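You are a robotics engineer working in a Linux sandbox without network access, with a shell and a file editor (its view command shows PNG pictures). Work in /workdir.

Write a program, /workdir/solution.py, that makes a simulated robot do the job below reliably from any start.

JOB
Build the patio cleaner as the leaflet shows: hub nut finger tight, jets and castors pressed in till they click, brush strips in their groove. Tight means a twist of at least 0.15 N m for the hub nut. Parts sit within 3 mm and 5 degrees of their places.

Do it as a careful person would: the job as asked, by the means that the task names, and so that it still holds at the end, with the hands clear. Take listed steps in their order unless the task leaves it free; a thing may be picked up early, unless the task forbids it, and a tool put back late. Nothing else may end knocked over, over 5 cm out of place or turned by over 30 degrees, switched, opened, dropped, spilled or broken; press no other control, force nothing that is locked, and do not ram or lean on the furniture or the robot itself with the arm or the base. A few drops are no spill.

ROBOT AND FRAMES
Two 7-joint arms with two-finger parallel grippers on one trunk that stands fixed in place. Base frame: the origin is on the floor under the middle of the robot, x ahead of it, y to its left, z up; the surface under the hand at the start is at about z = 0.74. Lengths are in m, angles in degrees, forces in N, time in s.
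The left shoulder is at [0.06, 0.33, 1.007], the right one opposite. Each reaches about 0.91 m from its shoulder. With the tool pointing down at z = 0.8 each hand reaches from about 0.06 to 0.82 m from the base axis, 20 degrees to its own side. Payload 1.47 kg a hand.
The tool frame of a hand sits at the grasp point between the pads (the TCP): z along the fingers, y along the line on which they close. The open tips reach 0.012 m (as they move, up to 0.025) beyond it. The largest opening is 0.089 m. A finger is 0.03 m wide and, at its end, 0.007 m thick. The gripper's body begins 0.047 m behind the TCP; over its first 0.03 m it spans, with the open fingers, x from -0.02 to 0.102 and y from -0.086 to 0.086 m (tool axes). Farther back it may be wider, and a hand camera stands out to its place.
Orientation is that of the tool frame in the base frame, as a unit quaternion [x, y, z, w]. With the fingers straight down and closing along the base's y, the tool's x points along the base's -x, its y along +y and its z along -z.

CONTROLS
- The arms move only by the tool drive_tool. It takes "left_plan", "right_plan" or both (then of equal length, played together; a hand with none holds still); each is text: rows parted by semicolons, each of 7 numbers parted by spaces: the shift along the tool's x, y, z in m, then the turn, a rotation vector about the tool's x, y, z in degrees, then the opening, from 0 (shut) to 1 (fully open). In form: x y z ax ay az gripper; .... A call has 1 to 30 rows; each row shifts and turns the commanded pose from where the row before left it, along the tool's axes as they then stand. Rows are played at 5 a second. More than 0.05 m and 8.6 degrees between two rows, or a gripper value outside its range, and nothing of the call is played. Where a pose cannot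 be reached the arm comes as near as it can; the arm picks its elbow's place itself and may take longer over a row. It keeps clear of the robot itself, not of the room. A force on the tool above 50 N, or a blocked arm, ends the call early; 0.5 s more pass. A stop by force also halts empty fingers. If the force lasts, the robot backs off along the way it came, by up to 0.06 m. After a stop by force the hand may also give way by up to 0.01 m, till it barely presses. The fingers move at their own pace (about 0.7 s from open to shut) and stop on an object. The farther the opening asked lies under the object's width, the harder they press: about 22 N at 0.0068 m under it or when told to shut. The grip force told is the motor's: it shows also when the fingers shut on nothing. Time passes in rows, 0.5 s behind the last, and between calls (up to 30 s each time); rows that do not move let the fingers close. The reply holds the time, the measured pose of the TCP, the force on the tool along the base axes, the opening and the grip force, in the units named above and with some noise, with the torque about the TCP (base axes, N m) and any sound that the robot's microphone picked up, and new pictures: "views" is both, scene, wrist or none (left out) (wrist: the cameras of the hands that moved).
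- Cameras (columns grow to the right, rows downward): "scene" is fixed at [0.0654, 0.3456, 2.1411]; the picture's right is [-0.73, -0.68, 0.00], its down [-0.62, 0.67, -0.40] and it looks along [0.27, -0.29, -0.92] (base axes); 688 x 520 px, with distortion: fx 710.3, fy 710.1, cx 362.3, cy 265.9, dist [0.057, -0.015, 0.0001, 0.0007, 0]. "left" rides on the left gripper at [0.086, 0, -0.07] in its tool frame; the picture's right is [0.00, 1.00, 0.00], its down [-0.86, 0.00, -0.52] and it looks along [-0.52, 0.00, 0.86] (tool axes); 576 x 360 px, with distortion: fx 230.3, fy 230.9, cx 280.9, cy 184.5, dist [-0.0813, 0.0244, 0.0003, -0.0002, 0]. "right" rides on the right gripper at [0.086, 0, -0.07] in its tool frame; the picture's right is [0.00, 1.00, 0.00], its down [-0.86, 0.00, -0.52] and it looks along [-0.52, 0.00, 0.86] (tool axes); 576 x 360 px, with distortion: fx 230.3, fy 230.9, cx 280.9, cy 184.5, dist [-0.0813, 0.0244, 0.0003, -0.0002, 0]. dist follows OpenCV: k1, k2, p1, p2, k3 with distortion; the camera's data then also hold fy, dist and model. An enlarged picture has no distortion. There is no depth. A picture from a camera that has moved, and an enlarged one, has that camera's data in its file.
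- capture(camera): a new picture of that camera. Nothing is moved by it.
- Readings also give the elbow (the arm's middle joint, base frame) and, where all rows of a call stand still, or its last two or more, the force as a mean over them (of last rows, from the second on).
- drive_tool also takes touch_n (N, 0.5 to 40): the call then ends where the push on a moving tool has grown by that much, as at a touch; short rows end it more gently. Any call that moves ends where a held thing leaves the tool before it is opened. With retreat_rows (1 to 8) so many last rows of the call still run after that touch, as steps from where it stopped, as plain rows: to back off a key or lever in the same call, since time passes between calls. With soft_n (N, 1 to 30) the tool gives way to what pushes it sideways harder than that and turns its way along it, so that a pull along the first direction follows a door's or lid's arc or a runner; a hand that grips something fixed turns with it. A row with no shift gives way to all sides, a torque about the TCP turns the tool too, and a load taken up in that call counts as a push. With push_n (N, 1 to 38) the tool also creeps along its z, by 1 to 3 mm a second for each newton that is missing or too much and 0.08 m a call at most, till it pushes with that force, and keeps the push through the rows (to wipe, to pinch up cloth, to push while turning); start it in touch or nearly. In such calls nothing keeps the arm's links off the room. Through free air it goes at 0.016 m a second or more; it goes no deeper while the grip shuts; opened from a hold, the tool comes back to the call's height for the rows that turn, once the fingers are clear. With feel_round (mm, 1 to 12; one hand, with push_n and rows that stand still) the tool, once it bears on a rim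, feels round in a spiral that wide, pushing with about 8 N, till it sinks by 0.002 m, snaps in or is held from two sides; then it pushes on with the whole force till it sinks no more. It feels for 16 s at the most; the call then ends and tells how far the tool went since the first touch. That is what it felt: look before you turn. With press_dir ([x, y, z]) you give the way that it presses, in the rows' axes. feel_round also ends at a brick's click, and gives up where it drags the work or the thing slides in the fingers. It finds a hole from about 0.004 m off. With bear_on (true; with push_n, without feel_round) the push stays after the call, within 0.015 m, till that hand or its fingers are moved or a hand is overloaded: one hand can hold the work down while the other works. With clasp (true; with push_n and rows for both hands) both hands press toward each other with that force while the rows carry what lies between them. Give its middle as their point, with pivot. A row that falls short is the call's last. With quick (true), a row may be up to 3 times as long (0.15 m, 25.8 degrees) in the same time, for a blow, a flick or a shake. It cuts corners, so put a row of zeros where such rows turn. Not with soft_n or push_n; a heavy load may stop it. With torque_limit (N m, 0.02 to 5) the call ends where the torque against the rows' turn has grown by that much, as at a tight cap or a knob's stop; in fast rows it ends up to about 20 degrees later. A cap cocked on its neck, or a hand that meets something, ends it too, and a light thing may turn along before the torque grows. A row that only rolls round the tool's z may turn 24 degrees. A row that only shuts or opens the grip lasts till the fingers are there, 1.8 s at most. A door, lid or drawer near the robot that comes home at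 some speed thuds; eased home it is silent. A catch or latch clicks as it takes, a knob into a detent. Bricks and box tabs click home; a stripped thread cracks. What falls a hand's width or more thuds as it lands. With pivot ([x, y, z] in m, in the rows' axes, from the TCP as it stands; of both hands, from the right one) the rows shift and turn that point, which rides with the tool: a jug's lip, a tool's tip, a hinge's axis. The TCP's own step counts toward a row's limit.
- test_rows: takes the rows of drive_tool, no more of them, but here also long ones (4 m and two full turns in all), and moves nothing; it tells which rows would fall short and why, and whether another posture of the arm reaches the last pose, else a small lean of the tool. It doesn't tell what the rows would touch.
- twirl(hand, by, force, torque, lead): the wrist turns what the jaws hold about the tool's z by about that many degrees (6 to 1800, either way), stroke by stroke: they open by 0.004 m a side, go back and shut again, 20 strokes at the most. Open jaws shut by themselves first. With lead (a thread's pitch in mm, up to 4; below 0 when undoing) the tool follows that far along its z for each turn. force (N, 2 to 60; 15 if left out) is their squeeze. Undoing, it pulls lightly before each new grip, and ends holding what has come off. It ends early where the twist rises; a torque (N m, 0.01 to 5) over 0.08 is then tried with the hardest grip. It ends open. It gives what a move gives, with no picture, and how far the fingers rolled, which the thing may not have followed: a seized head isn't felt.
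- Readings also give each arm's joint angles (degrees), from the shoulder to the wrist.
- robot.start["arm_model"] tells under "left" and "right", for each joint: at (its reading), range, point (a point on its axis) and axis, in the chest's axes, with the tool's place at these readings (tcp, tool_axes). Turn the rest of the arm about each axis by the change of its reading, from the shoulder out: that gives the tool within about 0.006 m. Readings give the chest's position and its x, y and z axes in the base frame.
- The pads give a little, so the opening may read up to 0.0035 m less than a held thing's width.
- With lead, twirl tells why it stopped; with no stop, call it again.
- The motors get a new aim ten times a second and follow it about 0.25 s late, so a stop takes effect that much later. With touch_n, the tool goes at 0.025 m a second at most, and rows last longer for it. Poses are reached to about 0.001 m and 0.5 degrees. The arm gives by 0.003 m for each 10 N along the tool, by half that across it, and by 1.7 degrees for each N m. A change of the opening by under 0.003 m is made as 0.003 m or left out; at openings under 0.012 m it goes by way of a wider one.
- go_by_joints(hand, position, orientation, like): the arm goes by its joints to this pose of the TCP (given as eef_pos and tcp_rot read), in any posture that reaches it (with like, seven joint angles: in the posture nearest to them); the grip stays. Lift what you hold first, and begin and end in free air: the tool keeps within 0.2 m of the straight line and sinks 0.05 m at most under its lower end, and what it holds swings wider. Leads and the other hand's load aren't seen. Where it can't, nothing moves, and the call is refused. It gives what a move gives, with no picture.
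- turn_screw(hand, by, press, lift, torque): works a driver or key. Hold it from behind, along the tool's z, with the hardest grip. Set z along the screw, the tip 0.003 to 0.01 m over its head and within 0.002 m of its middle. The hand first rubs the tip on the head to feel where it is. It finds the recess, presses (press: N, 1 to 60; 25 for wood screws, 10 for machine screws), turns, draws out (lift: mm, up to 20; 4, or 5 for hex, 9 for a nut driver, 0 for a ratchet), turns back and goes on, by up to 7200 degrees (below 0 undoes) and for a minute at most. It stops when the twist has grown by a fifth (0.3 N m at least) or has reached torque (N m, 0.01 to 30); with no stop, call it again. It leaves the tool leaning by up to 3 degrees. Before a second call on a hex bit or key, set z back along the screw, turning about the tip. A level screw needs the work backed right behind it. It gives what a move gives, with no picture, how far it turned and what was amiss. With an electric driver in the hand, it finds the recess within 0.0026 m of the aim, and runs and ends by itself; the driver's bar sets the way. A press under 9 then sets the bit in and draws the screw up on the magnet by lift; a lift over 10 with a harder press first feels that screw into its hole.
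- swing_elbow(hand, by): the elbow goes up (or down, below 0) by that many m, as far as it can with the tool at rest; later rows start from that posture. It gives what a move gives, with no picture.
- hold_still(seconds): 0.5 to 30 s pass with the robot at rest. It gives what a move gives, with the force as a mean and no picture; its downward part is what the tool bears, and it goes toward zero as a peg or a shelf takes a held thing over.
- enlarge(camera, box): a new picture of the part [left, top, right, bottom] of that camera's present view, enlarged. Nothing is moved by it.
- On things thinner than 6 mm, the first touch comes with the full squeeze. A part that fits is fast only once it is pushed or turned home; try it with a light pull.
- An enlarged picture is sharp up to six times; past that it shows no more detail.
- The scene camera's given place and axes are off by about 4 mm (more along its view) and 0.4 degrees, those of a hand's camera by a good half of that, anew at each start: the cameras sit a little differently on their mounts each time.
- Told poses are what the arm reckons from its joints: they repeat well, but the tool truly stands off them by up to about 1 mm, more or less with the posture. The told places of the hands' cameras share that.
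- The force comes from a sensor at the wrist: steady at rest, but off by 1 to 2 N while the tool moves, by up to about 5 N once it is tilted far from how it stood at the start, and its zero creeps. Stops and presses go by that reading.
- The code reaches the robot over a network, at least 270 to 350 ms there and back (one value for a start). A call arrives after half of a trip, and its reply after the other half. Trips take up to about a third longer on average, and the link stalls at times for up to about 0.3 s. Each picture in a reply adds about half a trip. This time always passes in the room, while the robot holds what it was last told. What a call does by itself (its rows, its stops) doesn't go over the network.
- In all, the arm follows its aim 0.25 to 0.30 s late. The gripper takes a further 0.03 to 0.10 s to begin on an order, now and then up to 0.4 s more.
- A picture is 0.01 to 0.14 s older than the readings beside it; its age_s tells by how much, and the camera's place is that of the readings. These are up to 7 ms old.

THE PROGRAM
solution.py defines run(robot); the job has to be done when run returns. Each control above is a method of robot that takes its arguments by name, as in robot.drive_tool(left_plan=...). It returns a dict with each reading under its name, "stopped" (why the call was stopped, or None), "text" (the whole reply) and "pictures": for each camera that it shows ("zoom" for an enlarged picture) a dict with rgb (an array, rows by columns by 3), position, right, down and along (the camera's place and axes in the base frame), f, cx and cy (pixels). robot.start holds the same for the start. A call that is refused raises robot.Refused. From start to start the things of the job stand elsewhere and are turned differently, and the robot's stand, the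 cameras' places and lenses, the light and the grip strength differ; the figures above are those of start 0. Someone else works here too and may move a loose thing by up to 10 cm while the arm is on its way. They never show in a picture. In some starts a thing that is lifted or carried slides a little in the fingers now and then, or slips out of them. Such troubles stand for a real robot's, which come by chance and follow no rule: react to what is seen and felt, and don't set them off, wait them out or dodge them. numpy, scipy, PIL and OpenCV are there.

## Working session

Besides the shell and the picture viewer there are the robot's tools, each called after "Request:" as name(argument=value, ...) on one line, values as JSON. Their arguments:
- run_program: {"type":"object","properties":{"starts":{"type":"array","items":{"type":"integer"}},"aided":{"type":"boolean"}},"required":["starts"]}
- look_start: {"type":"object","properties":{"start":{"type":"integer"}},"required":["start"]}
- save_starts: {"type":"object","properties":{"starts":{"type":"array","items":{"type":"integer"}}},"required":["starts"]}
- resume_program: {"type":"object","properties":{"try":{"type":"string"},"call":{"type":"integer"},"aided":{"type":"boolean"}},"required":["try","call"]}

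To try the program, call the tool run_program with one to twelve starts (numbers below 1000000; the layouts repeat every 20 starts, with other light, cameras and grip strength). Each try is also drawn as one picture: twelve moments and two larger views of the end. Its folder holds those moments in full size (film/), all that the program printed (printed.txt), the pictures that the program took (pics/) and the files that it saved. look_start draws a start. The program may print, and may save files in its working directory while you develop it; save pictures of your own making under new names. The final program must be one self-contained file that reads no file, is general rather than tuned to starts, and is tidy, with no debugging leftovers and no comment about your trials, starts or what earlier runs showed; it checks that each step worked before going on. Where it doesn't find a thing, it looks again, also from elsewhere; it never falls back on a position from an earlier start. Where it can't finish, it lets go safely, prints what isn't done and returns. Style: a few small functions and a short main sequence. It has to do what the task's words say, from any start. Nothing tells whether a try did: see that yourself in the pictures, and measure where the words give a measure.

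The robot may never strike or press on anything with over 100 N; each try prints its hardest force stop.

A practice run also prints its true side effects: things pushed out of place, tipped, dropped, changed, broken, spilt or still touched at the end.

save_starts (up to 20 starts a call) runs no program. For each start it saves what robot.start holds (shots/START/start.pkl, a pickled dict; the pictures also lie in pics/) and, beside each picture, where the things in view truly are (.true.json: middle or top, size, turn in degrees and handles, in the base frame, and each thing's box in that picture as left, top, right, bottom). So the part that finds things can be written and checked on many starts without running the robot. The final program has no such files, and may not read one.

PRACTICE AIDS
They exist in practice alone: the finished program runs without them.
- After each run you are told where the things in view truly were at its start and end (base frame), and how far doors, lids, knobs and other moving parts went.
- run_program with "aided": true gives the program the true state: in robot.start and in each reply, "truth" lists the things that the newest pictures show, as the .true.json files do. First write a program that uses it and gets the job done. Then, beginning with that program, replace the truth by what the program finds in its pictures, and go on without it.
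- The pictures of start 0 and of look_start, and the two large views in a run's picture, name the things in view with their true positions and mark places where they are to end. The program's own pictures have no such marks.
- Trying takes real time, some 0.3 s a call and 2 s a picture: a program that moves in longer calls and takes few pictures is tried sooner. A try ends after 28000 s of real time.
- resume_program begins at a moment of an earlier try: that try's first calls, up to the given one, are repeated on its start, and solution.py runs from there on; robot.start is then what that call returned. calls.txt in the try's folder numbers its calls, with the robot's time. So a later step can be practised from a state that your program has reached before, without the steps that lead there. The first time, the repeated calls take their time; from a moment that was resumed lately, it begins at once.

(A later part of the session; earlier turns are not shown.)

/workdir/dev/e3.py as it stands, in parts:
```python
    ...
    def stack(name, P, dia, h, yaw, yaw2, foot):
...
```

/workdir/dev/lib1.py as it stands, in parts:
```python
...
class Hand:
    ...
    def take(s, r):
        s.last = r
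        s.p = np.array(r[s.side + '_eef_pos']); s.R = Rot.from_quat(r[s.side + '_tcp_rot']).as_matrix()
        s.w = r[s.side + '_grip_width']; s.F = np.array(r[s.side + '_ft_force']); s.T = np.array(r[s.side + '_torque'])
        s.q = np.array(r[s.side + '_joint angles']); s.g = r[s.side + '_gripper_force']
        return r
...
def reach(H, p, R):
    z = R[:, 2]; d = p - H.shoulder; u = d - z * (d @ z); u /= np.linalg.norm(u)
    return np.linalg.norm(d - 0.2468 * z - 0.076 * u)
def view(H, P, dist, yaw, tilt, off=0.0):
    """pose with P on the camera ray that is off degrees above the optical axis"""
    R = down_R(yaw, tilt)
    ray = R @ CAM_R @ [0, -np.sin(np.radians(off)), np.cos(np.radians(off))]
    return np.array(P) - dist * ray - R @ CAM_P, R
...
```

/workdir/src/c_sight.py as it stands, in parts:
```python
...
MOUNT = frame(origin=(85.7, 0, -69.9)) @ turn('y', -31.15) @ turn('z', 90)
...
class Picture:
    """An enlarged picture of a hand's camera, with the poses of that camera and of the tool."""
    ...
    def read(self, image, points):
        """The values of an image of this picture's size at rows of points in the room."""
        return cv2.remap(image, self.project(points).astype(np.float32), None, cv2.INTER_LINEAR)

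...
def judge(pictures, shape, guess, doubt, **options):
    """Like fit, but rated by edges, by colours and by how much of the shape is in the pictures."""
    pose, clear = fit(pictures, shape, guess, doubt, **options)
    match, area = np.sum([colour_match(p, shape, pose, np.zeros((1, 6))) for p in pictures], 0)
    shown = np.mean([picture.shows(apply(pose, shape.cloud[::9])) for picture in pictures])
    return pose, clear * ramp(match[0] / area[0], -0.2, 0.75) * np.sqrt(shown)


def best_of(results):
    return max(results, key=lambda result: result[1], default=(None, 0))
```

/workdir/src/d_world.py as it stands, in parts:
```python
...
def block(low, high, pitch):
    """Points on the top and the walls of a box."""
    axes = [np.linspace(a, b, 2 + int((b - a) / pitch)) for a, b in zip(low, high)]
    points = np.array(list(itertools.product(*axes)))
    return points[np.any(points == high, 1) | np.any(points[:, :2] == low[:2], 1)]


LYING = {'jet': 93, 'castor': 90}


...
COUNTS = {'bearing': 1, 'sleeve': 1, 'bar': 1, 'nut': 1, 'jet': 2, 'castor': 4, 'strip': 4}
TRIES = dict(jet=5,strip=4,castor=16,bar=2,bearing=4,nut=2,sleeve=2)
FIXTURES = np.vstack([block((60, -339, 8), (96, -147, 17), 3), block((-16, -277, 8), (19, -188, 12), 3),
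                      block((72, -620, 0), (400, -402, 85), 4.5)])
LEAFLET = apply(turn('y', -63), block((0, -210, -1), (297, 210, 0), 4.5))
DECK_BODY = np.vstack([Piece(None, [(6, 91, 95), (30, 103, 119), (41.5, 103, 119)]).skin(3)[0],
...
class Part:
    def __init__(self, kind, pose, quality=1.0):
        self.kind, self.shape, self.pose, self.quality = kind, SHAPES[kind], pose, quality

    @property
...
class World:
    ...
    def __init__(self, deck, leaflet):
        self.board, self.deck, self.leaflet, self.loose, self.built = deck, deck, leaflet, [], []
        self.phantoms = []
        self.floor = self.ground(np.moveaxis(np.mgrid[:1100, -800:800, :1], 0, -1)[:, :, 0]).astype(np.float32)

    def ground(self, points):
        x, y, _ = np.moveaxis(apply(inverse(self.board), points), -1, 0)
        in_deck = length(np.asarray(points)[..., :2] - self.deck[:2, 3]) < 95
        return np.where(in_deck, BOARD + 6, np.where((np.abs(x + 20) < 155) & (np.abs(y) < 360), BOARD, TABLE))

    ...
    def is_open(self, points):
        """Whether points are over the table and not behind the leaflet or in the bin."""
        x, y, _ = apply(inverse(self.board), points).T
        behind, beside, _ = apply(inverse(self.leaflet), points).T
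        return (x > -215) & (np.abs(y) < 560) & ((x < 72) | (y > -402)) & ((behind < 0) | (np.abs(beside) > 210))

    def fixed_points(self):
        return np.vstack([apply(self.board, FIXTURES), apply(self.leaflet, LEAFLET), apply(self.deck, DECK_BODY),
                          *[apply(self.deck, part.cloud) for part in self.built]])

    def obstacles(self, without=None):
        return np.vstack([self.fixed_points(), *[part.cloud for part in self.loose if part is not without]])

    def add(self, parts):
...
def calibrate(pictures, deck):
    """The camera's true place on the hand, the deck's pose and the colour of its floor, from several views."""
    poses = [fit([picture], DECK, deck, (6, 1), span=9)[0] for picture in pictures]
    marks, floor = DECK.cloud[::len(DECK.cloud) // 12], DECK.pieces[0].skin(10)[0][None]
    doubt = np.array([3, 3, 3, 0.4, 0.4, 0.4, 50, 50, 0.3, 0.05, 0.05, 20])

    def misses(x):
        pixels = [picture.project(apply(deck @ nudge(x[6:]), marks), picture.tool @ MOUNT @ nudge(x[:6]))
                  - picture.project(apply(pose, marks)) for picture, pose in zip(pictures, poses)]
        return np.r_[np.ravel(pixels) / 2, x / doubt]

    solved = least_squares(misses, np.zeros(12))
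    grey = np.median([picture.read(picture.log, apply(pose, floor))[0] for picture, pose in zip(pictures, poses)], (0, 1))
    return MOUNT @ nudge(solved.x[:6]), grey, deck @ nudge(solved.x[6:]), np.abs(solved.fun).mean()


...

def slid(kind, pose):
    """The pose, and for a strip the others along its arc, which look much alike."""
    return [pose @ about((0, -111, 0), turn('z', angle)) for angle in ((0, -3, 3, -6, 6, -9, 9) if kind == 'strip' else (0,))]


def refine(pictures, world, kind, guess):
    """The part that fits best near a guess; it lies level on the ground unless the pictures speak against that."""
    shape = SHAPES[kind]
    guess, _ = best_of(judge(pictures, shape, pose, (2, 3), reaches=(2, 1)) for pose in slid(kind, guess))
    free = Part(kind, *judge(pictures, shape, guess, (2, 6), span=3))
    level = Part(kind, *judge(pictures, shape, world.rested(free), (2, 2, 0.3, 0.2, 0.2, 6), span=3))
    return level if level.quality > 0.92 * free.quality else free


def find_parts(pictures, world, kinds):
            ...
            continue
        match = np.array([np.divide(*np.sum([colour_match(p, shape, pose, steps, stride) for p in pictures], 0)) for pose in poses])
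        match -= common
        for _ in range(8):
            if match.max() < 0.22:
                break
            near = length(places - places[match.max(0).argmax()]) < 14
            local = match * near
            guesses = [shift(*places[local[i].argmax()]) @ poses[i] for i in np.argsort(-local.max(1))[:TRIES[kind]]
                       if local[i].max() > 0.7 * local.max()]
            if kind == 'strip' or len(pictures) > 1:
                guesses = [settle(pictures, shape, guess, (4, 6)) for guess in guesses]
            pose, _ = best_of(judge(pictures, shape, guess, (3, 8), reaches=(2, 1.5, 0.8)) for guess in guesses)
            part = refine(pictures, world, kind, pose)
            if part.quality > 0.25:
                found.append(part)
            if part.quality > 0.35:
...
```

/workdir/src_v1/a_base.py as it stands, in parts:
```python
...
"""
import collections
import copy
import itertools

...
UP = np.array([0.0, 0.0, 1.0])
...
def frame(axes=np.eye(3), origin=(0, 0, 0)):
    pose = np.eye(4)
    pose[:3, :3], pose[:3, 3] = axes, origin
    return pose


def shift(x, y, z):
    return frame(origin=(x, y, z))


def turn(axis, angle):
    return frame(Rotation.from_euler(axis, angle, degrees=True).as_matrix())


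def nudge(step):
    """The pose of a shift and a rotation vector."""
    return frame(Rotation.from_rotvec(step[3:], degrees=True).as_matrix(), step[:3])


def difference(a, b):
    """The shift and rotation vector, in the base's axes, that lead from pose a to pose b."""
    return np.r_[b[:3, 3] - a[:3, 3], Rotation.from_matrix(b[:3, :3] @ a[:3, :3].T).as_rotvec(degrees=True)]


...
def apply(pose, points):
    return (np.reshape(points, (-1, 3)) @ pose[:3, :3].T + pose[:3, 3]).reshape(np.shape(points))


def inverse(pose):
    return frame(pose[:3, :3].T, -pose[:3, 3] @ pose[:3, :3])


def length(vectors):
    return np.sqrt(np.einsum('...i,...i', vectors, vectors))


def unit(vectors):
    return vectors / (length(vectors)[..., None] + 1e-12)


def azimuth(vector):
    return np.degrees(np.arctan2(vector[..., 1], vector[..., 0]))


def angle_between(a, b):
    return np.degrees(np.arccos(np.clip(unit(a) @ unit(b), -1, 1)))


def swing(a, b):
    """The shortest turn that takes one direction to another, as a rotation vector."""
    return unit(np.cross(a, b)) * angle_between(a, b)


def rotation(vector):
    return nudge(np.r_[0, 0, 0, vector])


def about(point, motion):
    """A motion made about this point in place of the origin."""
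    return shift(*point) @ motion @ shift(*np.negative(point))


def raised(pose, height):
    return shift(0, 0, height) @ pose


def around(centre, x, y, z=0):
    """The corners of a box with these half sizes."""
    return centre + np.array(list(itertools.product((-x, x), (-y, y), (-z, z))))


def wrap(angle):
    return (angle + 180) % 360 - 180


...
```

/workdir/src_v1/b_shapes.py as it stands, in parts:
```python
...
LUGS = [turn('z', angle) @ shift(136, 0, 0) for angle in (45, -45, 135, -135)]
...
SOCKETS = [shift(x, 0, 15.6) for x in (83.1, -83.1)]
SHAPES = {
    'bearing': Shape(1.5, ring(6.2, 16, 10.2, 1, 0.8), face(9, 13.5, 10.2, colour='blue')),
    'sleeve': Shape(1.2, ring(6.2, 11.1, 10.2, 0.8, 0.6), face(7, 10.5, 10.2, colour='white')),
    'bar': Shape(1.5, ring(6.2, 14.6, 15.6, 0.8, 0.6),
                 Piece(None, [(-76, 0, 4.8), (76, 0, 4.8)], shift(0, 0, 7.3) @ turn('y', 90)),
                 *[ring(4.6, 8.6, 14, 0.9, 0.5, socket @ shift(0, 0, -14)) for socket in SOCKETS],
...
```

View /workdir/pics/a.png

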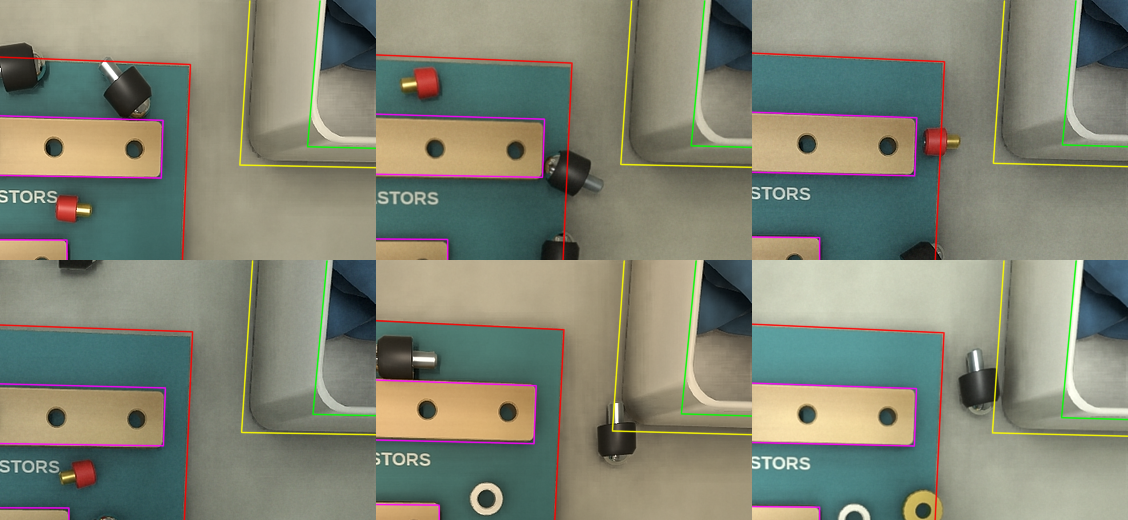

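```bash
cd /workdir && cat > src/e_hand.py <<'E'


# ---------------------------------------------------------------- the hands

UPPER_ARM, FOREARM, WRIST_OFFSET, TOOL_LENGTH, FULL_OPENING = 297.7, 351.2, 76, 246.8, 89
NOTHING = np.zeros((0, 3))


def downward(yaw):
    """The tool pointing down, with its camera toward this azimuth."""
    return turn('z', yaw) @ turn('x', 180)


def lean(pose):
    return swing(-UP, pose[:3, 2])


def heading(pose):
    """The yaw that a tool would have if it were set upright by the shortest way."""
    return np.degrees(np.arctan2(pose[..., 1, 0] + pose[..., 0, 1], pose[..., 0, 0] - pose[..., 1, 1]))


def fingertips(width):
    """How far the fingers reach beyond the TCP at an opening."""
    return np.sqrt(55 ** 2 - (width / 2 - 9) ** 2) - 30


def corner_angle(a, b, opposite):
    return np.arccos((a * a + b * b - opposite * opposite) / (2 * a * b))


class Hand:
    """One arm with its gripper and camera. The aim is the pose that it was last told to take."""

    def __init__(self, robot, side):
        self.robot, self.side, self.sign = robot, side, 1 if side == 'left' else -1
        self.shoulder = np.array([60, 330 * self.sign, 1007])
        self.rest = shift(250, 550 * self.sign, 1000) @ downward(50 * self.sign)
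        self.lens, self.mount, self.grey = robot.start['pictures'][side], MOUNT, None
        self.load, self.clicked, self.setbacks = NOTHING, False, []
        self.note(robot.start)
        self.aim, self.opening = self.pose, self.width

    def note(self, reply):
        self.reply, self.width = reply, 1000 * reply[self.side + '_grip_width']
        self.angles = np.array(reply[self.side + '_joint angles'])
        self.clicked |= 'heard: snap' in reply['text'] or 'heard: click' in reply['text']
        self.pose = frame(Rotation.from_quat(reply[self.side + '_tcp_rot']).as_matrix(),
                          1000 * np.array(reply[self.side + '_eef_pos']))

    def posture(self, poses):
        """The joint angles that reach poses with the elbow upright, and the wrist's place from the shoulder."""
        axis = poses[..., :3, 2]
        flange = poses[..., :3, 3] - self.shoulder - TOOL_LENGTH * axis
        hinge = unit(np.cross(flange, axis))
        for _ in range(5):
            wrist = flange + WRIST_OFFSET * np.cross(hinge, axis)
            span = np.clip(length(wrist), 60, UPPER_ARM + FOREARM - 1)
            bearing, polar = np.radians(azimuth(wrist)), np.arccos(unit(wrist)[..., 2])
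            upper = polar - corner_angle(UPPER_ARM, span, FOREARM) - 0.177
            lower = polar + corner_angle(FOREARM, span, UPPER_ARM) + 0.223
            forearm = np.stack([np.sin(lower) * np.cos(bearing), np.sin(lower) * np.sin(bearing), np.cos(lower)], -1)
            hinge = unit(np.cross(forearm, axis))
        twist, bend, roll = (np.arctan2((np.cross(a, b) * pivot).sum(-1), (a * b).sum(-1)) for a, b, pivot in (
            (np.cross(UP, forearm), hinge, forearm), (forearm, axis, hinge), (hinge, -poses[..., :3, 1], axis)))
        angles = np.stack([bearing, upper, 0 * upper, lower - upper, twist, bend, roll], -1)
        return np.degrees(angles) * np.resize([-self.sign, 1], 7), wrist

    def effort(self, poses):
        """How awkward poses are for the arm; infinite where they are out of its safe reach."""
        angles, wrist = self.posture(poses)
        twist, bend, roll = np.abs(np.moveaxis(angles, -1, 0)[4:])
        slant = angle_between(poses[..., :3, 2], -UP)
        margins = np.array([(638 - length(wrist)) / 40, (length(wrist) - 150) / 40, (wrist[..., 0] - 80) / 50,
                            (120 - twist) / 50, (bend - 12) / 10, (155 - roll) / 30, (73 - slant) / 5])
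        effort = (slant / 25) ** 2 + slant / 30 + (roll / 90) ** 2 + 4 * (np.maximum(1 - margins, 0) ** 2).sum(0)
        for pose in self.setbacks:
            effort += 8 * np.all(np.abs(poses - pose)[..., :2, :] < (0.3, 0.3, 0.3, 12), (-2, -1))
        return np.where(margins.min(0) > 0, effort, np.inf)

    def winding(self, pose, angles):
        """A pose's heading, counted on past half a turn where these joint angles have wound the wrist so far."""
        bearing = azimuth(pose[:3, 3] - TOOL_LENGTH * pose[:3, 2] - self.shoulder)
        rough = bearing + self.sign * (angles[4] * np.cos(np.radians(angles[5])) + angles[6])
        return rough + wrap(heading(pose) - rough)

    def route(self, goals, stride=45, angle=8.3):
        """Poses in small steps from the aim through the goals, by ways that the wrist has room for."""
        poses, yaw = [self.aim], self.winding(self.aim, self.angles)
        for goal in goals:
            start, roll = poses[-1], wrap(heading(goal) - yaw)
            if abs(roll) > 20:
                roll = self.winding(goal, self.posture(goal)[0]) - yaw
            a, b, path = lean(start), lean(goal), goal[:3, 3] - start[:3, 3]
            midway = (a + b) / 2 * (a @ b > 0)
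            tilt = 2 * max(length(a - midway), length(b - midway))
            for share in np.linspace(0, 1, 2 + int(max(length(path) / stride, (tilt + abs(roll)) / angle)))[1:]:
                leaning = midway + abs(2 * share - 1) * ((a if share < 0.5 else b) - midway)
                poses.append(nudge(np.r_[start[:3, 3] + share * path, leaning]) @ downward(yaw + share * roll))
            yaw += roll
        return poses[1:]

    def plan(self, poses):
        steps = [difference(np.eye(4), inverse(a) @ b) for a, b in zip([self.aim, *poses], poses)]
        rows = [(*step[:3] / 1000, *step[3:], self.opening / FULL_OPENING) for step in steps]
        return {self.side + '_plan': '; '.join(' '.join(f'{value:.5f}' for value in row) for row in rows)}

    def can_reach(self, *goals):
        poses = self.route(goals, 600, 45)
        return len(poses) <= 30 and 'fall short' not in self.robot.test_rows(**self.plan(poses))['text']

    def drive(self, poses, **options):
        """Goes through the poses; tells whether it got to the last."""
        for first in range(0, len(poses), 30):
            self.note(self.robot.drive_tool(**self.plan(poses[first:first + 30]), **options))
            self.aim = poses[first:first + 30][-1]
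            if self.reply['stopped'] or 'push_n' in options or 'out of reach' in self.reply['text']:
                self.aim = self.pose
                return False
        return True

    def move(self, *goals, stride=45, **options):
        return self.drive(self.route(goals, stride), **options)

    def catch_up(self):
        """Waits till the arm has caught up with its aim."""
        for _ in range(4):
            if length(difference(self.aim, self.pose)) < 2 or not self.drive([self.aim] * 2):
                break

    def call(self, control, **arguments):
        self.note(control(hand=self.side, **arguments))
        self.aim = self.pose

    def unwind(self, pose):
        """Goes by the joints to a pose high over the table, in the upright posture."""
        with contextlib.suppress(self.robot.Refused):
            self.call(self.robot.go_by_joints, position=list(pose[:3, 3] / 1000), like=list(self.posture(pose)[0]),
                      orientation=list(Rotation.from_matrix(pose[:3, :3]).as_quat()))

    def grip(self, opening):
        if self.opening != min(opening, FULL_OPENING):
            self.opening = min(opening, FULL_OPENING)
            self.drive([self.aim])

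    def holds(self, width):
        return self.opening == 0 and abs(self.width - width) < 3.5

    def push(self, force, seconds, **options):
        """Presses down; a hard push is aimed a little inward, because the arm gives outward under it."""
        way = -UP - 0.2 * (force > 10) * unit((self.aim[:3, 3] - self.shoulder) * (1, 1, 0))
        self.drive([self.aim] * round(5 * seconds), push_n=force, press_dir=list(unit(way) @ self.aim[:3, :3]), **options)

    def picture(self, points):
        """An enlarged picture of the room that these points span."""
        local = apply(inverse(self.aim @ self.mount), points)
        lens, size = self.lens, np.array(self.lens['rgb'].shape[1::-1])
        matrix = np.array([[lens['f'], 0, lens['cx']], [0, lens['fy'], lens['cy']], [0, 0, 1]])
        rays = np.c_[np.clip(local[:, :2] / np.maximum(local[:, 2:], 1), -1.4, 1.4), np.ones(len(local))]
        pixels = cv2.projectPoints(rays, np.zeros(3), np.zeros(3), matrix, np.array(lens['dist']))[0][:, 0]
        half = size / 2 * np.clip(np.max(np.ptp(pixels, axis=0) / size), 1 / 5, 1)
        middle = np.clip((pixels.min(0) + pixels.max(0)) / 2, half, size - half)
        reply = self.robot.enlarge(camera=self.side, box=[round(v) for v in np.r_[middle - half, middle + half]])
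        picture = Picture(reply['pictures']['zoom'], self.mount, self.grey)
        self.aim = picture.tool
        return picture
E
cat > src/f_plan.py <<'E'


# ---------------------------------------------------------------- room for the hand

def hull(low, high, pitch):
    return np.vstack([block(low, high, pitch), -block(np.negative(high), np.negative(low), pitch)])


def gripper_skin(opening, width):
    """Points on the gripper, and on the room that its fingers sweep as they shut to a width."""
    tip, inner, outer = fingertips(width), width / 2, opening / 2
    half = np.vstack([hull((-15, inner, tip - 15), (15, outer + 7, tip), 4),
                      hull((-15, inner, tip - 42), (15, outer + 13, tip - 15), 9),
                      hull((-26, 4, -80), (26, outer + 45, tip - 42), 12), hull((-58, 6, -150), (44, 51, -72), 18),
                      hull((38, 5, -112), (118, 24, -52), 12), hull((-72, 14, -330), (72, 72, -145), 36)])
    half = np.unique(half.round(2), axis=0)
    return np.vstack([half, half * (1, -1, 1)])


def loaded_skin(hand):
    return np.vstack([gripper_skin(hand.width, hand.width), hand.load])


class Room:
    """The heights of everything on the table, grown sideways by several margins."""
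    COSTS = {1: np.inf, 2: 5, 4: 1.5, 8: 0.5}

    def __init__(self, world):
        points, heights = world.obstacles(), world.floor.copy()
        np.maximum.at(heights.ravel(), self.cells(points), points[:, 2].astype(np.float32))
        heights = cv2.morphologyEx(heights, cv2.MORPH_CLOSE, np.ones((5, 5)))
        discs = [cv2.getStructuringElement(cv2.MORPH_ELLIPSE, (2 * margin + 1,) * 2) for margin in self.COSTS]
        self.heights = [cv2.dilate(heights, disc).ravel() for disc in discs]

    @staticmethod
    def cells(points):
        x, y = np.rint(points[..., 0]).clip(0, 1099), np.rint(points[..., 1] + 800).clip(0, 1599)
        return (1600 * x + y).astype(int)

    def tightness(self, poses, skin, lift=1.3):
        """A cost for each pose that grows as the skin nears things sideways; infinite where it meets them."""
        points = np.einsum('nij,mj->nmi', poses[:, :3, :3], skin, optimize=True) + poses[:, None, :3, 3]
        cells, lowest = self.cells(points), points[..., 2] - lift
        return np.sum([np.where((heights[cells] > lowest).any(1), cost, 0)
                       for heights, cost in zip(self.heights, self.COSTS.values())], 0)

    def burden(self, hand, poses, skin, lift=1.3):
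        """The effort and the tightness of poses together."""
        costs = hand.effort(poses).ravel()
        for chunk in np.array_split(np.flatnonzero(costs < np.inf), 1 + len(costs) // 300):
            costs[chunk] += self.tightness(poses.reshape(-1, 4, 4)[chunk], skin, lift)
        return costs.reshape(poses.shape[:-2])

    def hides(self, target, offsets):
        """Whether something stands in the line of sight from these offsets to the target."""
        rays = target + unit(offsets)[:, None] * np.arange(30, 150, 4)[:, None]
        return (self.heights[-1][self.cells(rays)] > rays[..., 2]).any(1)


def way_to(hand, room, goal):
    """A route up, across and down to a pose, no higher than it has to be."""
    skin = loaded_skin(hand)
    for height in range(860, 1100, 20):
        corners = [raised(pose, max(height - pose[2, 3], 0)) for pose in (hand.aim, goal)]
        across = hand.route(corners, 20)[len(hand.route(corners[:1], 20)) - 1:]
        if not room.tightness(np.array(across), skin, 12).any():
            break
    return hand.route([*corners, goal]) + [goal] * 2


def travel(hand, world, goal):
    """Goes to a pose, once more from a fresh posture if the arm gets tangled; tells whether it got there."""
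    room = Room(world)
    for _ in range(2):
        if hand.drive(way_to(hand, room, goal)) and np.abs(hand.angles - hand.posture(goal)[0])[4:].max() < 90:
            if hand.reply[hand.side + '_elbow'][2] < 1.15:
                hand.note(hand.robot.swing_elbow(hand=hand.side, by=0.3))
            hand.catch_up()
            return True
        hand.move(raised(hand.aim, max(0, 930 - hand.aim[2, 3])))
        outward = (hand.aim[:3, 3] - hand.shoulder) * (1, 1, 0)
        hand.unwind(shift(*hand.shoulder + 400 * unit(outward)) @ downward(azimuth(outward)))
    hand.setbacks.append(goal)
    return False


def view_pose(target, offset, yaw):
    """The tool's pose that has its camera at an offset from the target, and the target clear of the fingers."""
    sight = apply(downward(yaw) @ turn('y', -18), UP)
    return shift(*target + offset) @ rotation(swing(sight, -offset)) @ downward(yaw) @ shift(*-MOUNT[:3, 3])


def go_to_view(hand, world, target, offset, yaws, dislike=lambda offsets: 0):
    """Takes the camera to an offset from the target, or as near to that as the arm and the room allow."""
    detours = np.mgrid[-240:241:60, -240:241:60, :1].reshape(3, -1).T
    offsets = offset + np.repeat(detours[length(detours) < 260], len(yaws), 0)
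    poses = np.array([view_pose(target, eye, yaw) for eye, yaw in zip(offsets, itertools.cycle(yaws))])
    costs = (length(offsets - offset) / 15 + np.abs(wrap(heading(poses) - heading(hand.aim))) / 90
             + Room(world).burden(hand, poses, loaded_skin(hand), 25) + dislike(offsets))
    if costs.min() < np.inf:
        travel(hand, world, poses[costs.argmin()])


def middle_of(points):
    return (points.min(0) + points.max(0)) / 2


def one_view(hand, world, points, offset, yaws=range(-135, 136, 45)):
    go_to_view(hand, world, middle_of(points), offset, yaws)
    return hand.picture(points)


def two_views(hand, world, *subjects):
    """For each subject (some points), two close pictures from well apart, with a free sight of the first."""
    target, room, views = middle_of(subjects[0]), Room(world), []

    def dislike(offsets):
        return 15 * (room.hides(target, offsets) + sum(length(target + offsets - view[0].eye) < 110 for view in views))

    for side in np.array([75, -75]) * (1 if hand.aim[1, 3] > target[1] else -1):
        go_to_view(hand, world, target, np.array([0, side, 200]), range(-135, 136, 45), dislike)
        views.append([hand.picture(points) for points in subjects])
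    return list(zip(*views))


# ---------------------------------------------------------------- ways to hold and to place a part

# For each kind: the height and width at which it is gripped; how far over its seat it meets the deck, and is let go.
GRIPPED = {'bearing': (5, 32), 'sleeve': (5, 22.2), 'bar': (7, 29.2), 'nut': (6, 28.2),
           'jet': (7, 17.8), 'castor': (11, 25.6), 'strip': (21, 7.6)}
ENTRY = {'bearing': (48, 5), 'sleeve': (38, 2), 'bar': (28, 2), 'nut': (11, 8.8),
         'jet': (10.3, 4.5), 'castor': (14.5, 4), 'strip': (7.3, 0)}
Way = collections.namedtuple('Way', 'cost hand start end width opening to_seat')


def release_poses(world, kind):
    spins = range(0, 360, {'strip': 360, 'bar': 180}.get(kind, 15))
    poses = [world.deck @ seat @ turn('z', spin) for seat in world.free_seats(kind) for spin in spins]
    return raised(np.reshape(poses, (-1, 4, 4)), ENTRY[kind][1])


def pinches(part):
    """Kinds of grip, the best first: the width, and frames in the part whose y axis the fingers close along."""
    height, width = GRIPPED[part.kind]
    up, (bottom, top) = part.pose[2, :3], np.percentile(part.shape.cloud[:, 2], (0, 100))
    endwise = top - bottom, [shift(0, 0, (top + bottom) / 2) @ turn('x', roll) for roll in (90, -90)]
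    if part.kind in LONG:
        across = [along_arc(angle) @ shift(0, 0, height) @ turn('z', yaw)
                  for angle in ((0, -10, 10, -20, 20) if part.kind == 'strip' else (0,)) for yaw in (0, 180)]
        return [(width, across), endwise]
    spins = [turn('z', azimuth(up) + yaw) for yaw in range(0, 360, 15)]
    stem = [(9.5, [shift(0, 0, bottom + 4) @ spin for spin in spins])] if part.kind in LYING else []
    return [(width, [shift(0, 0, height) @ spin for spin in spins]), endwise, *stem]


def grasp_poses(part, width, frames):
    """Tool poses that pinch the part at these frames, and a cost for each that grows with the risk of a slip."""
    steepest = 30 if part.kind in LONG or part.pose[2, 2] > 0.95 else 70
    pads = list(itertools.product((0, -5, 5, -10, 10), (8, 5.5, 3)))
    offsets = np.array([shift(side, 0, depth - fingertips(width)) for side, depth in pads])
    askew = np.abs([(part.pose @ pinch)[2, 1] for pinch in frames])
    poses, costs = [], []
    for pinch, slope in zip(frames, askew):
        _, across, _, middle = (part.pose @ pinch)[:3].T
        if slope < min(askew.min() + 0.3, 0.75):
            along = unit(across * across[2] - UP)
            for slant in range(-steepest, steepest + 1, 10):
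                poses.extend(frame(np.c_[np.cross(across, along), across, along], middle) @ turn('y', slant) @ offsets)
                costs.extend(abs(pinch[0, 3]) / 20 + 4 * slope + (side / 8) ** 2 + (8 - depth) / 4 for side, depth in pads)
    return np.reshape(poses, (-1, 4, 4)), np.array(costs)


def transfers(hand, room, part, targets, extra=None):
    """A few easy ways for a hand to take a part to one of the seats, or to one of the places with an extra cost."""
    ways = []
    for rank, (width, frames) in enumerate(pinches(part)[:1 if extra is None else 3]):
        starts, risks = grasp_poses(part, width, frames)
        for play in (10, 6.5, 3.5):
            if len(ways) >= 6 or not len(starts):
                break
            costs = risks + 2 * rank + (10 - play) / 2 + room.burden(hand, starts, gripper_skin(width + play, width))
            best = np.argsort(costs)[:min(300, np.sum(costs < np.inf))]
            ends = (targets[None] @ (inverse(part.pose) @ starts[best])[:, None]).reshape(-1, 4, 4)
            totals = (costs[best, None] + hand.effort(ends).reshape(-1, len(targets)) + (0 if extra is None else extra)).ravel()
            order = np.argsort(totals)[:min(8000, np.sum(totals < np.inf))]
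            for first in range(0, len(order), 400):
                chunk = order[first:first + 400]
                totals[chunk] += room.tightness(ends[chunk], gripper_skin(width + 8, width))
                ways += [Way(totals[i], hand, starts[best[i // len(targets)]], ends[i], width, width + play, extra is None)
                         for i in chunk[np.argsort(totals[chunk])][:60:10] if totals[i] < np.inf]
                if len(ways) >= 6:
                    break
    return ways


def onward_costs(hands, world, kind, poses):
    """How hard it would be to take a part to a seat from each of these poses, which differ in place and yaw."""
    part, room, seats = Part(kind, poses[0]), Room(world), release_poses(world, kind)
    width, frames = pinches(part)[0]
    starts, risks = grasp_poses(part, width, frames)
    grips = inverse(part.pose) @ starts[np.argsort(risks.round(2), kind='stable')[:30]]
    costs, skin = np.full(len(poses), 30.0), gripper_skin(width + 10, width)
    for hand in hands:
        for grip, finish in zip(grips, room.burden(hand, seats[None] @ grips[:, None], skin).min(1, initial=np.inf)):
            if finish < 20:
                costs = np.minimum(costs, finish + room.burden(hand, poses @ grip, skin))
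    return costs


def free_spots(world, part):
    """Level places on the table with room for a part, and a cost for each."""
    spots = apply(world.board, np.mgrid[-150:111:37, -450:451:45, :1].reshape(3, -1).T)
    middle = part.cloud.mean(0)
    radius = length(part.cloud - middle).max()
    gaps = cKDTree(world.obstacles()[:, :2]).query(spots[:, :2])[0] - radius
    level = np.ptp([world.ground(spots + corner) for corner in around(0, radius + 5, radius + 5)], axis=0) == 0
    costs = (np.maximum(50 - gaps, 0) / 10 + length(spots - (middle + world.deck[:3, 3]) / 2) / 150
             + 20 * ~level + 99 * (gaps < 8))
    spots[:, 2] = world.ground(spots)
    best = np.argsort(costs)[:30]
    return spots[best], costs[best]


def lay_downs(hands, world, part):
    """Poses from which a part, once let go, comes to lie handily for a new grip, and a cost for each."""
    def tilted(angle, drop=0):
        pose = turn('x', angle) @ turn('z', 90 - azimuth(part.pose[2, :3]))
        cloud = apply(pose, part.shape.cloud)
        return shift(*-cloud.mean(0)[:2], 0.5 + drop - cloud[:, 2].min()) @ pose

    home = LYING.get(part.kind, 0)
    off = angle_between(part.pose[:3, 2], UP) - home
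    releases = [(tilted(home), 0), (tilted(home + off), abs(off) / 4)]
    releases += [(tilted(home + np.copysign(angle, off), drop), angle / 10 + drop / 2)
                 for angle in (25, 35) for drop in (0, 5, 10) if angle < abs(off)]
    spots, costs = free_spots(world, part)
    places = np.array([shift(*spot) @ turn('z', yaw) for spot in spots for yaw in range(0, 360, 30)])
    costs = np.repeat(costs, 12) + onward_costs(hands, world, part.kind, places @ tilted(home))
    best = np.argsort(costs)[:480 // len(releases)]
    return (np.vstack([places[best] @ pose for pose, _ in releases]),
            np.concatenate([costs[best] + cost for _, cost in releases]))
E
python3 - <<'E'
p='/workdir/src/d_world.py'; s=open(p).read()
s=s.replace("""LYING = {'jet': 93, 'castor': 90}
""","""LYING, LONG = {'jet': 93, 'castor': 90}, ('bar', 'strip')
""")
s=s.replace("""TRIES = dict(jet=5,strip=4,castor=16,bar=2,bearing=4,nut=2,sleeve=2)
FIXTURES = np.vstack([block((60, -339, 8), (96, -147, 17), 3), block((-16, -277, 8), (19, -188, 12), 3),
                      block((72, -620, 0), (400, -402, 85), 4.5)])
""","""GUESSES = {'bearing': 4, 'sleeve': 2, 'bar': 2, 'nut': 2, 'jet': 5, 'castor': 16, 'strip': 4}
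SEATS = {'bearing': [shift(0, 0, 10)], 'sleeve': [shift(0, 0, 20.2)], 'bar': [shift(0, 0, 30.4) @ turn('z', 90)],
         'nut': [shift(0, 0, 47.2)], 'castor': [lug @ shift(0, 0, 42) for lug in LUGS],
         'strip': [turn('z', angle) @ shift(0, 111, 34) for angle in range(0, 360, 90)]}
BASKET = block((74, -620, 0), (400, -404, 85), 4.5)
FIXTURES = np.vstack([block((60, -339, 8), (96, -147, 17), 3), block((-16, -277, 8), (19, -188, 12), 3),
                      BASKET[length(np.maximum(BASKET[:, :2] * (-1, 1) + (94, 424), 0)) < 21]])
""").replace("TRIES[kind]","GUESSES[kind]")
s=s.replace("""    def __init__(self, kind, pose, quality=1.0):
        self.kind, self.shape, self.pose, self.quality = kind, SHAPES[kind], pose, quality
""","""    def __init__(self, kind, pose, quality=1.0):
        self.kind, self.shape, self.pose, self.quality, self.tries = kind, SHAPES[kind], pose, quality, 0
""")
s=s.replace("""        self.board, self.deck, self.leaflet, self.loose, self.built = deck, deck, leaflet, [], []
        self.phantoms = []
        self.floor =""","""        self.leaflet, self.loose, self.built, self.phantoms = leaflet, [], [], []
        self.lay_out(deck)

    def lay_out(self, deck):
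        \"\"\"Places the board and its racks round the deck as it was found.\"\"\"
        self.board = self.deck = deck
        self.floor =""")
s=s.replace("""    def obstacles(self, without=None):
        return np.vstack([self.fixed_points(), *[part.cloud for part in self.loose if part is not without]])
""","""    def obstacles(self):
        return np.vstack([self.fixed_points(), *[part.cloud for part in self.loose]])

    def free_seats(self, kind):
        \"\"\"The poses, in the deck's frame, that still lack a part of this kind.\"\"\"
        seats = SEATS.get(kind) or [bar.pose @ socket for bar in self.built if bar.kind == 'bar' for socket in SOCKETS]
        taken = [part.place for part in self.built if part.kind == kind]
        return [seat for seat in seats if all(length(place - seat[:3, 3]) > 60 for place in taken)]

    def nearest_seat(self, kind, place):
        return min(self.free_seats(kind), key=lambda seat: length((self.deck @ seat)[:3, 3] - place))
""")
s=s.replace("((x < 72) | (y > -402))","((x < 80) | (y > -404))")
s=s.replace("""def slid(kind, pose):
    \"\"\"The pose, and for a strip the others along its arc, which look much alike.\"\"\"
    return [pose @ about((0, -111, 0), turn('z', angle)) for angle in ((0, -3, 3, -6, 6, -9, 9) if kind == 'strip' else (0,))]
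""","""def along_arc(angle):
    \"\"\"The motion of a strip along its own curve.\"\"\"
    return about((0, -111, 0), turn('z', angle))
""")
s=s.replace("""    shape = SHAPES[kind]
    guess, _ = best_of(judge(pictures, shape, pose, (2, 3), reaches=(2, 1)) for pose in slid(kind, guess))
""","""    shape, slides = SHAPES[kind], range(-9, 10, 3) if kind == 'strip' else (0,)
    guess, _ = best_of(judge(pictures, shape, guess @ along_arc(angle), (2, 3), reaches=(2, 1)) for angle in slides)
""")
s=s.replace("return MOUNT @ nudge(solved.x[:6]), grey, deck @ nudge(solved.x[6:]), np.abs(solved.fun).mean()","return MOUNT @ nudge(solved.x[:6]), grey, deck @ nudge(solved.x[6:])")
open(p,'w').write(s)
p='/workdir/src/a_base.py'; s=open(p).read()
s=s.replace("import collections\n","import collections\nimport contextlib\n"); open(p,'w').write(s)
E
```

```text
(no output)
```

```bash
cd /workdir; ls; wc -l src/*.py; cat src/a_base.py
```

```text
__pycache__
dev
pics
runs
shots
solution.py
src
src_v1
start0
  107 src/a_base.py
  103 src/b_shapes.py
  164 src/c_sight.py
  219 src/d_world.py
  166 src/e_hand.py
  241 src/f_plan.py
  393 src/g_job.py
 1393 total
"""Builds the patio cleaner: hub stack, jets, castors and brush strips.

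Lengths are in mm, angles in degrees, forces in N. A pose is a 4 x 4 matrix in the base frame.
"""
import collections
import contextlib
import copy
import itertools

import cv2
import numpy as np
from scipy import ndimage
from scipy.optimize import least_squares
from scipy.spatial import cKDTree
from scipy.spatial.transform import Rotation

TABLE, BOARD = 740.0, 750.0
UP = np.array([0.0, 0.0, 1.0])


# ---------------------------------------------------------------- geometry

def frame(axes=np.eye(3), origin=(0, 0, 0)):
    pose = np.eye(4)
    pose[:3, :3], pose[:3, 3] = axes, origin
    return pose


def shift(x, y, z):
    return frame(origin=(x, y, z))


def turn(axis, angle):
    return frame(Rotation.from_euler(axis, angle, degrees=True).as_matrix())


def nudge(step):
    """The pose of a shift and a rotation vector."""
    return frame(Rotation.from_rotvec(step[3:], degrees=True).as_matrix(), step[:3])


def difference(a, b):
    """The shift and rotation vector, in the base's axes, that lead from pose a to pose b."""
    return np.r_[b[:3, 3] - a[:3, 3], Rotation.from_matrix(b[:3, :3] @ a[:3, :3].T).as_rotvec(degrees=True)]


def stepped(pose, step):
    """The pose that lies this difference away."""
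    return frame(nudge(step)[:3, :3] @ pose[:3, :3], pose[:3, 3] + step[:3])


def apply(pose, points):
    return (np.reshape(points, (-1, 3)) @ pose[:3, :3].T + pose[:3, 3]).reshape(np.shape(points))


def inverse(pose):
    return frame(pose[:3, :3].T, -pose[:3, 3] @ pose[:3, :3])


def length(vectors):
    return np.sqrt(np.einsum('...i,...i', vectors, vectors))


def unit(vectors):
    return vectors / (length(vectors)[..., None] + 1e-12)


def azimuth(vector):
    return np.degrees(np.arctan2(vector[..., 1], vector[..., 0]))


def angle_between(a, b):
    return np.degrees(np.arccos(np.clip(unit(a) @ unit(b), -1, 1)))


def swing(a, b):
    """The shortest turn that takes one direction to another, as a rotation vector."""
    return unit(np.cross(a, b)) * angle_between(a, b)


def rotation(vector):
    return nudge(np.r_[0, 0, 0, vector])


def about(point, motion):
    """A motion made about this point in place of the origin."""
    return shift(*point) @ motion @ shift(*np.negative(point))


def raised(pose, height):
    return shift(0, 0, height) @ pose


def around(centre, x, y, z=0):
    """The corners of a box with these half sizes."""
    return centre + np.array(list(itertools.product((-x, x), (-y, y), (-z, z))))


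def wrap(angle):
    return (angle + 180) % 360 - 180


def spread(low, high, pitch):
    """The middles of equal steps, each at most a pitch long, between two values or points."""
    count = max(1, int(np.ceil(np.linalg.norm(np.subtract(high, low)) / pitch)))
    return np.linspace(low, high, 2 * count + 1)[1::2]
```

```bash
cd /workdir; cat src/b_shapes.py
```

```text
# ---------------------------------------------------------------- shapes of the parts

class Piece:
    """A turned body, given by rows of (height, bore radius, outer radius), over an arc about the y axis."""

    def __init__(self, colour, rows, place=np.eye(4), arc=360):
        self.colour, self.rows, self.place, self.arc = colour, np.array(rows, float), place, np.radians(arc)
        self.outline = self.rows[:, [2, 0]]
        self.section = np.vstack([self.outline, self.rows[::-1, [1, 0]]])
        self.sides = [(a, b) for a, b in zip(self.section, np.roll(self.section, 1, 0)) if length(a - b) and a[0] + b[0]]

    def circle(self, radius, height, pitch):
        angles = spread(-self.arc / 2 * radius, self.arc / 2 * radius, pitch) / max(radius, 1e-6)
        out = np.c_[np.sin(angles), np.cos(angles), 0 * angles]
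        return radius * out + height * UP, np.cross(UP, out)

    def line(self, a, b, angle, pitch):
        ends = [[r * np.sin(angle), r * np.cos(angle), z] for r, z in (a, b)]
        points = spread(*ends, pitch)
        return points, np.tile(unit(np.subtract(*ends)), (len(points), 1))

    def edges(self, eye, pitch):
        """Points on the creases and on the limbs as seen from the eye, and their directions."""
        eye = apply(inverse(self.place), eye)
        curves = [self.circle(r, z, pitch) for r, z in np.unique(self.section, axis=0) if r > 0]
        for a, b in zip(self.outline, self.outline[1:]):
            cosine = (a[0] + (b[0] - a[0]) / (b[1] - a[1]) * (eye[2] - a[1])) / (length(eye[:2]) + 1e-9)
            if abs(cosine) < 1 and self.arc > 6:
                curves += [self.line(a, b, np.arctan2(*eye[:2]) + s * np.arccos(cosine), pitch) for s in (1, -1)]
        if self.arc < 6 and len(self.outline) > 1:
            curves += [self.line(a, b, s * self.arc / 2, pitch) for s in (1, -1) for a, b in self.sides]
        points, directions = map(np.vstack, zip(*curves))
        return apply(self.place, points), directions @ self.place[:3, :3].T

    def skin(self, pitch):
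        """Points all over the surface, and their normals."""
        points, normals = [], []
        for a, b in self.sides:
            rise, run = unit(a - b)[::-1]
            for radius, height in spread(a, b, pitch):
                circle, directions = self.circle(radius, height, pitch)
                points.append(circle)
                normals.append(rise * np.cross(directions, UP) - run * UP)
        return apply(self.place, np.vstack(points)), np.vstack(normals) @ self.place[:3, :3].T

    def holds(self, points, margin=0.1):
        x, y, z = np.moveaxis(apply(inverse(self.place), points), -1, 0)
        heights, bores, radii = self.rows.T
        radius = np.hypot(x, y)
        return ((z > heights[0] + margin) & (z < heights[-1] - margin) & (np.abs(np.arctan2(x, y)) <= self.arc / 2)
                & (radius > np.interp(z, heights, bores) + margin) & (radius < np.interp(z, heights, radii) - margin))


class Shape:
    """A rigid thing made of pieces. The gain makes up for edges that are faint by nature."""

    def __init__(self, pitch, *pieces, gain=1):
        self.pitch, self.pieces, self.gain = pitch, pieces, gain
        self.cloud = np.vstack([piece.skin(2.5)[0] for piece in pieces])
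        self.paints = [(piece.colour, *piece.skin(2 * pitch)) for piece in pieces if piece.colour]

    def seen(self, points, eye):
        rays = points[:, None] + unit(eye - points)[:, None] * np.geomspace(0.4, 36, 14)[:, None]
        return ~np.any([piece.holds(rays).any(1) for piece in self.pieces], 0)

    def edges(self, eye):
        points, directions = map(np.vstack, zip(*[piece.edges(eye, self.pitch) for piece in self.pieces]))
        seen = self.seen(points, eye)
        return points[seen], directions[seen]


def face(bore, radius, height, place=np.eye(4), arc=360, colour=None):
    return Piece(colour, [(height, bore, radius)], place, arc)


def ring(bore, radius, height, inner, outer, place=np.eye(4)):
    """A ring with chamfers of these sizes on its inner and outer edges."""
    ends, depth = (bore + inner, radius - outer), max(inner, outer)
    return Piece(None, [(0, *ends), (depth, bore, radius), (height - depth, bore, radius), (height, *ends)], place)


LUGS = [turn('z', angle) @ shift(136, 0, 0) for angle in (45, -45, 135, -135)]
DECK = Shape(3, face(0, 90.9, 5.5), face(17.2, 19.5, 13.7), face(103.7, 106.6, 41.2), face(115.1, 119.1, 41.2),
             *[face(0, 12, 41.2, lug @ turn('z', -90), 180) for lug in LUGS], *[face(0, 5.1, 40.8, lug) for lug in LUGS])
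SOCKETS = [shift(x, 0, 15.6) for x in (83.1, -83.1)]
SHAPES = {
    'bearing': Shape(1.5, ring(6.2, 16, 10.2, 1, 0.8), face(9, 13.5, 10.2, colour='blue')),
    'sleeve': Shape(1.2, ring(6.2, 11.1, 10.2, 0.8, 0.6), face(7, 10.5, 10.2, colour='white')),
    'bar': Shape(1.5, ring(6.2, 14.6, 15.6, 0.8, 0.6),
                 Piece(None, [(-76, 0, 4.8), (76, 0, 4.8)], shift(0, 0, 7.3) @ turn('y', 90)),
                 *[ring(4.6, 8.6, 14, 0.9, 0.5, socket @ shift(0, 0, -14)) for socket in SOCKETS],
                 *[face(5.5, 8.1, 0, socket, colour='brass') for socket in SOCKETS], gain=1.3),
    'nut': Shape(1.5, ring(5.2, 14.1, 12.4, 0.3, 0.8), face(5.5, 13.3, 12.4, colour='brass')),
    'jet': Shape(1, Piece('red', [(0, 0, 9), (11.6, 0, 8.45), (13, 0, 6.9)]), face(0, 3.5, 13.2),
                 Piece('brass', [(-10.3, 0, 3.3), (-9.1, 0, 4.5), (0, 0, 4.5)])),
    'castor': Shape(1.5, Piece('black', [(0, 0, 12.6), (17.8, 0, 12.6), (21, 0, 10.5)]),
                    Piece(None, [(21, 0, 9), (26.5, 0, 3.5)]),
                    Piece(None, [(-15.1, 0, 3.6), (-13.6, 0, 5), (0, 0, 5)])),
    'strip': Shape(2.5, Piece('grey', [(12.5, 108.7, 113.3), (31, 108, 114)], shift(0, -111, 0), 78),
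                   Piece('brass', [(0, 107.2, 114.8), (12.5, 107.2, 114.8)], shift(0, -111, 0), 78.8)),
}
```

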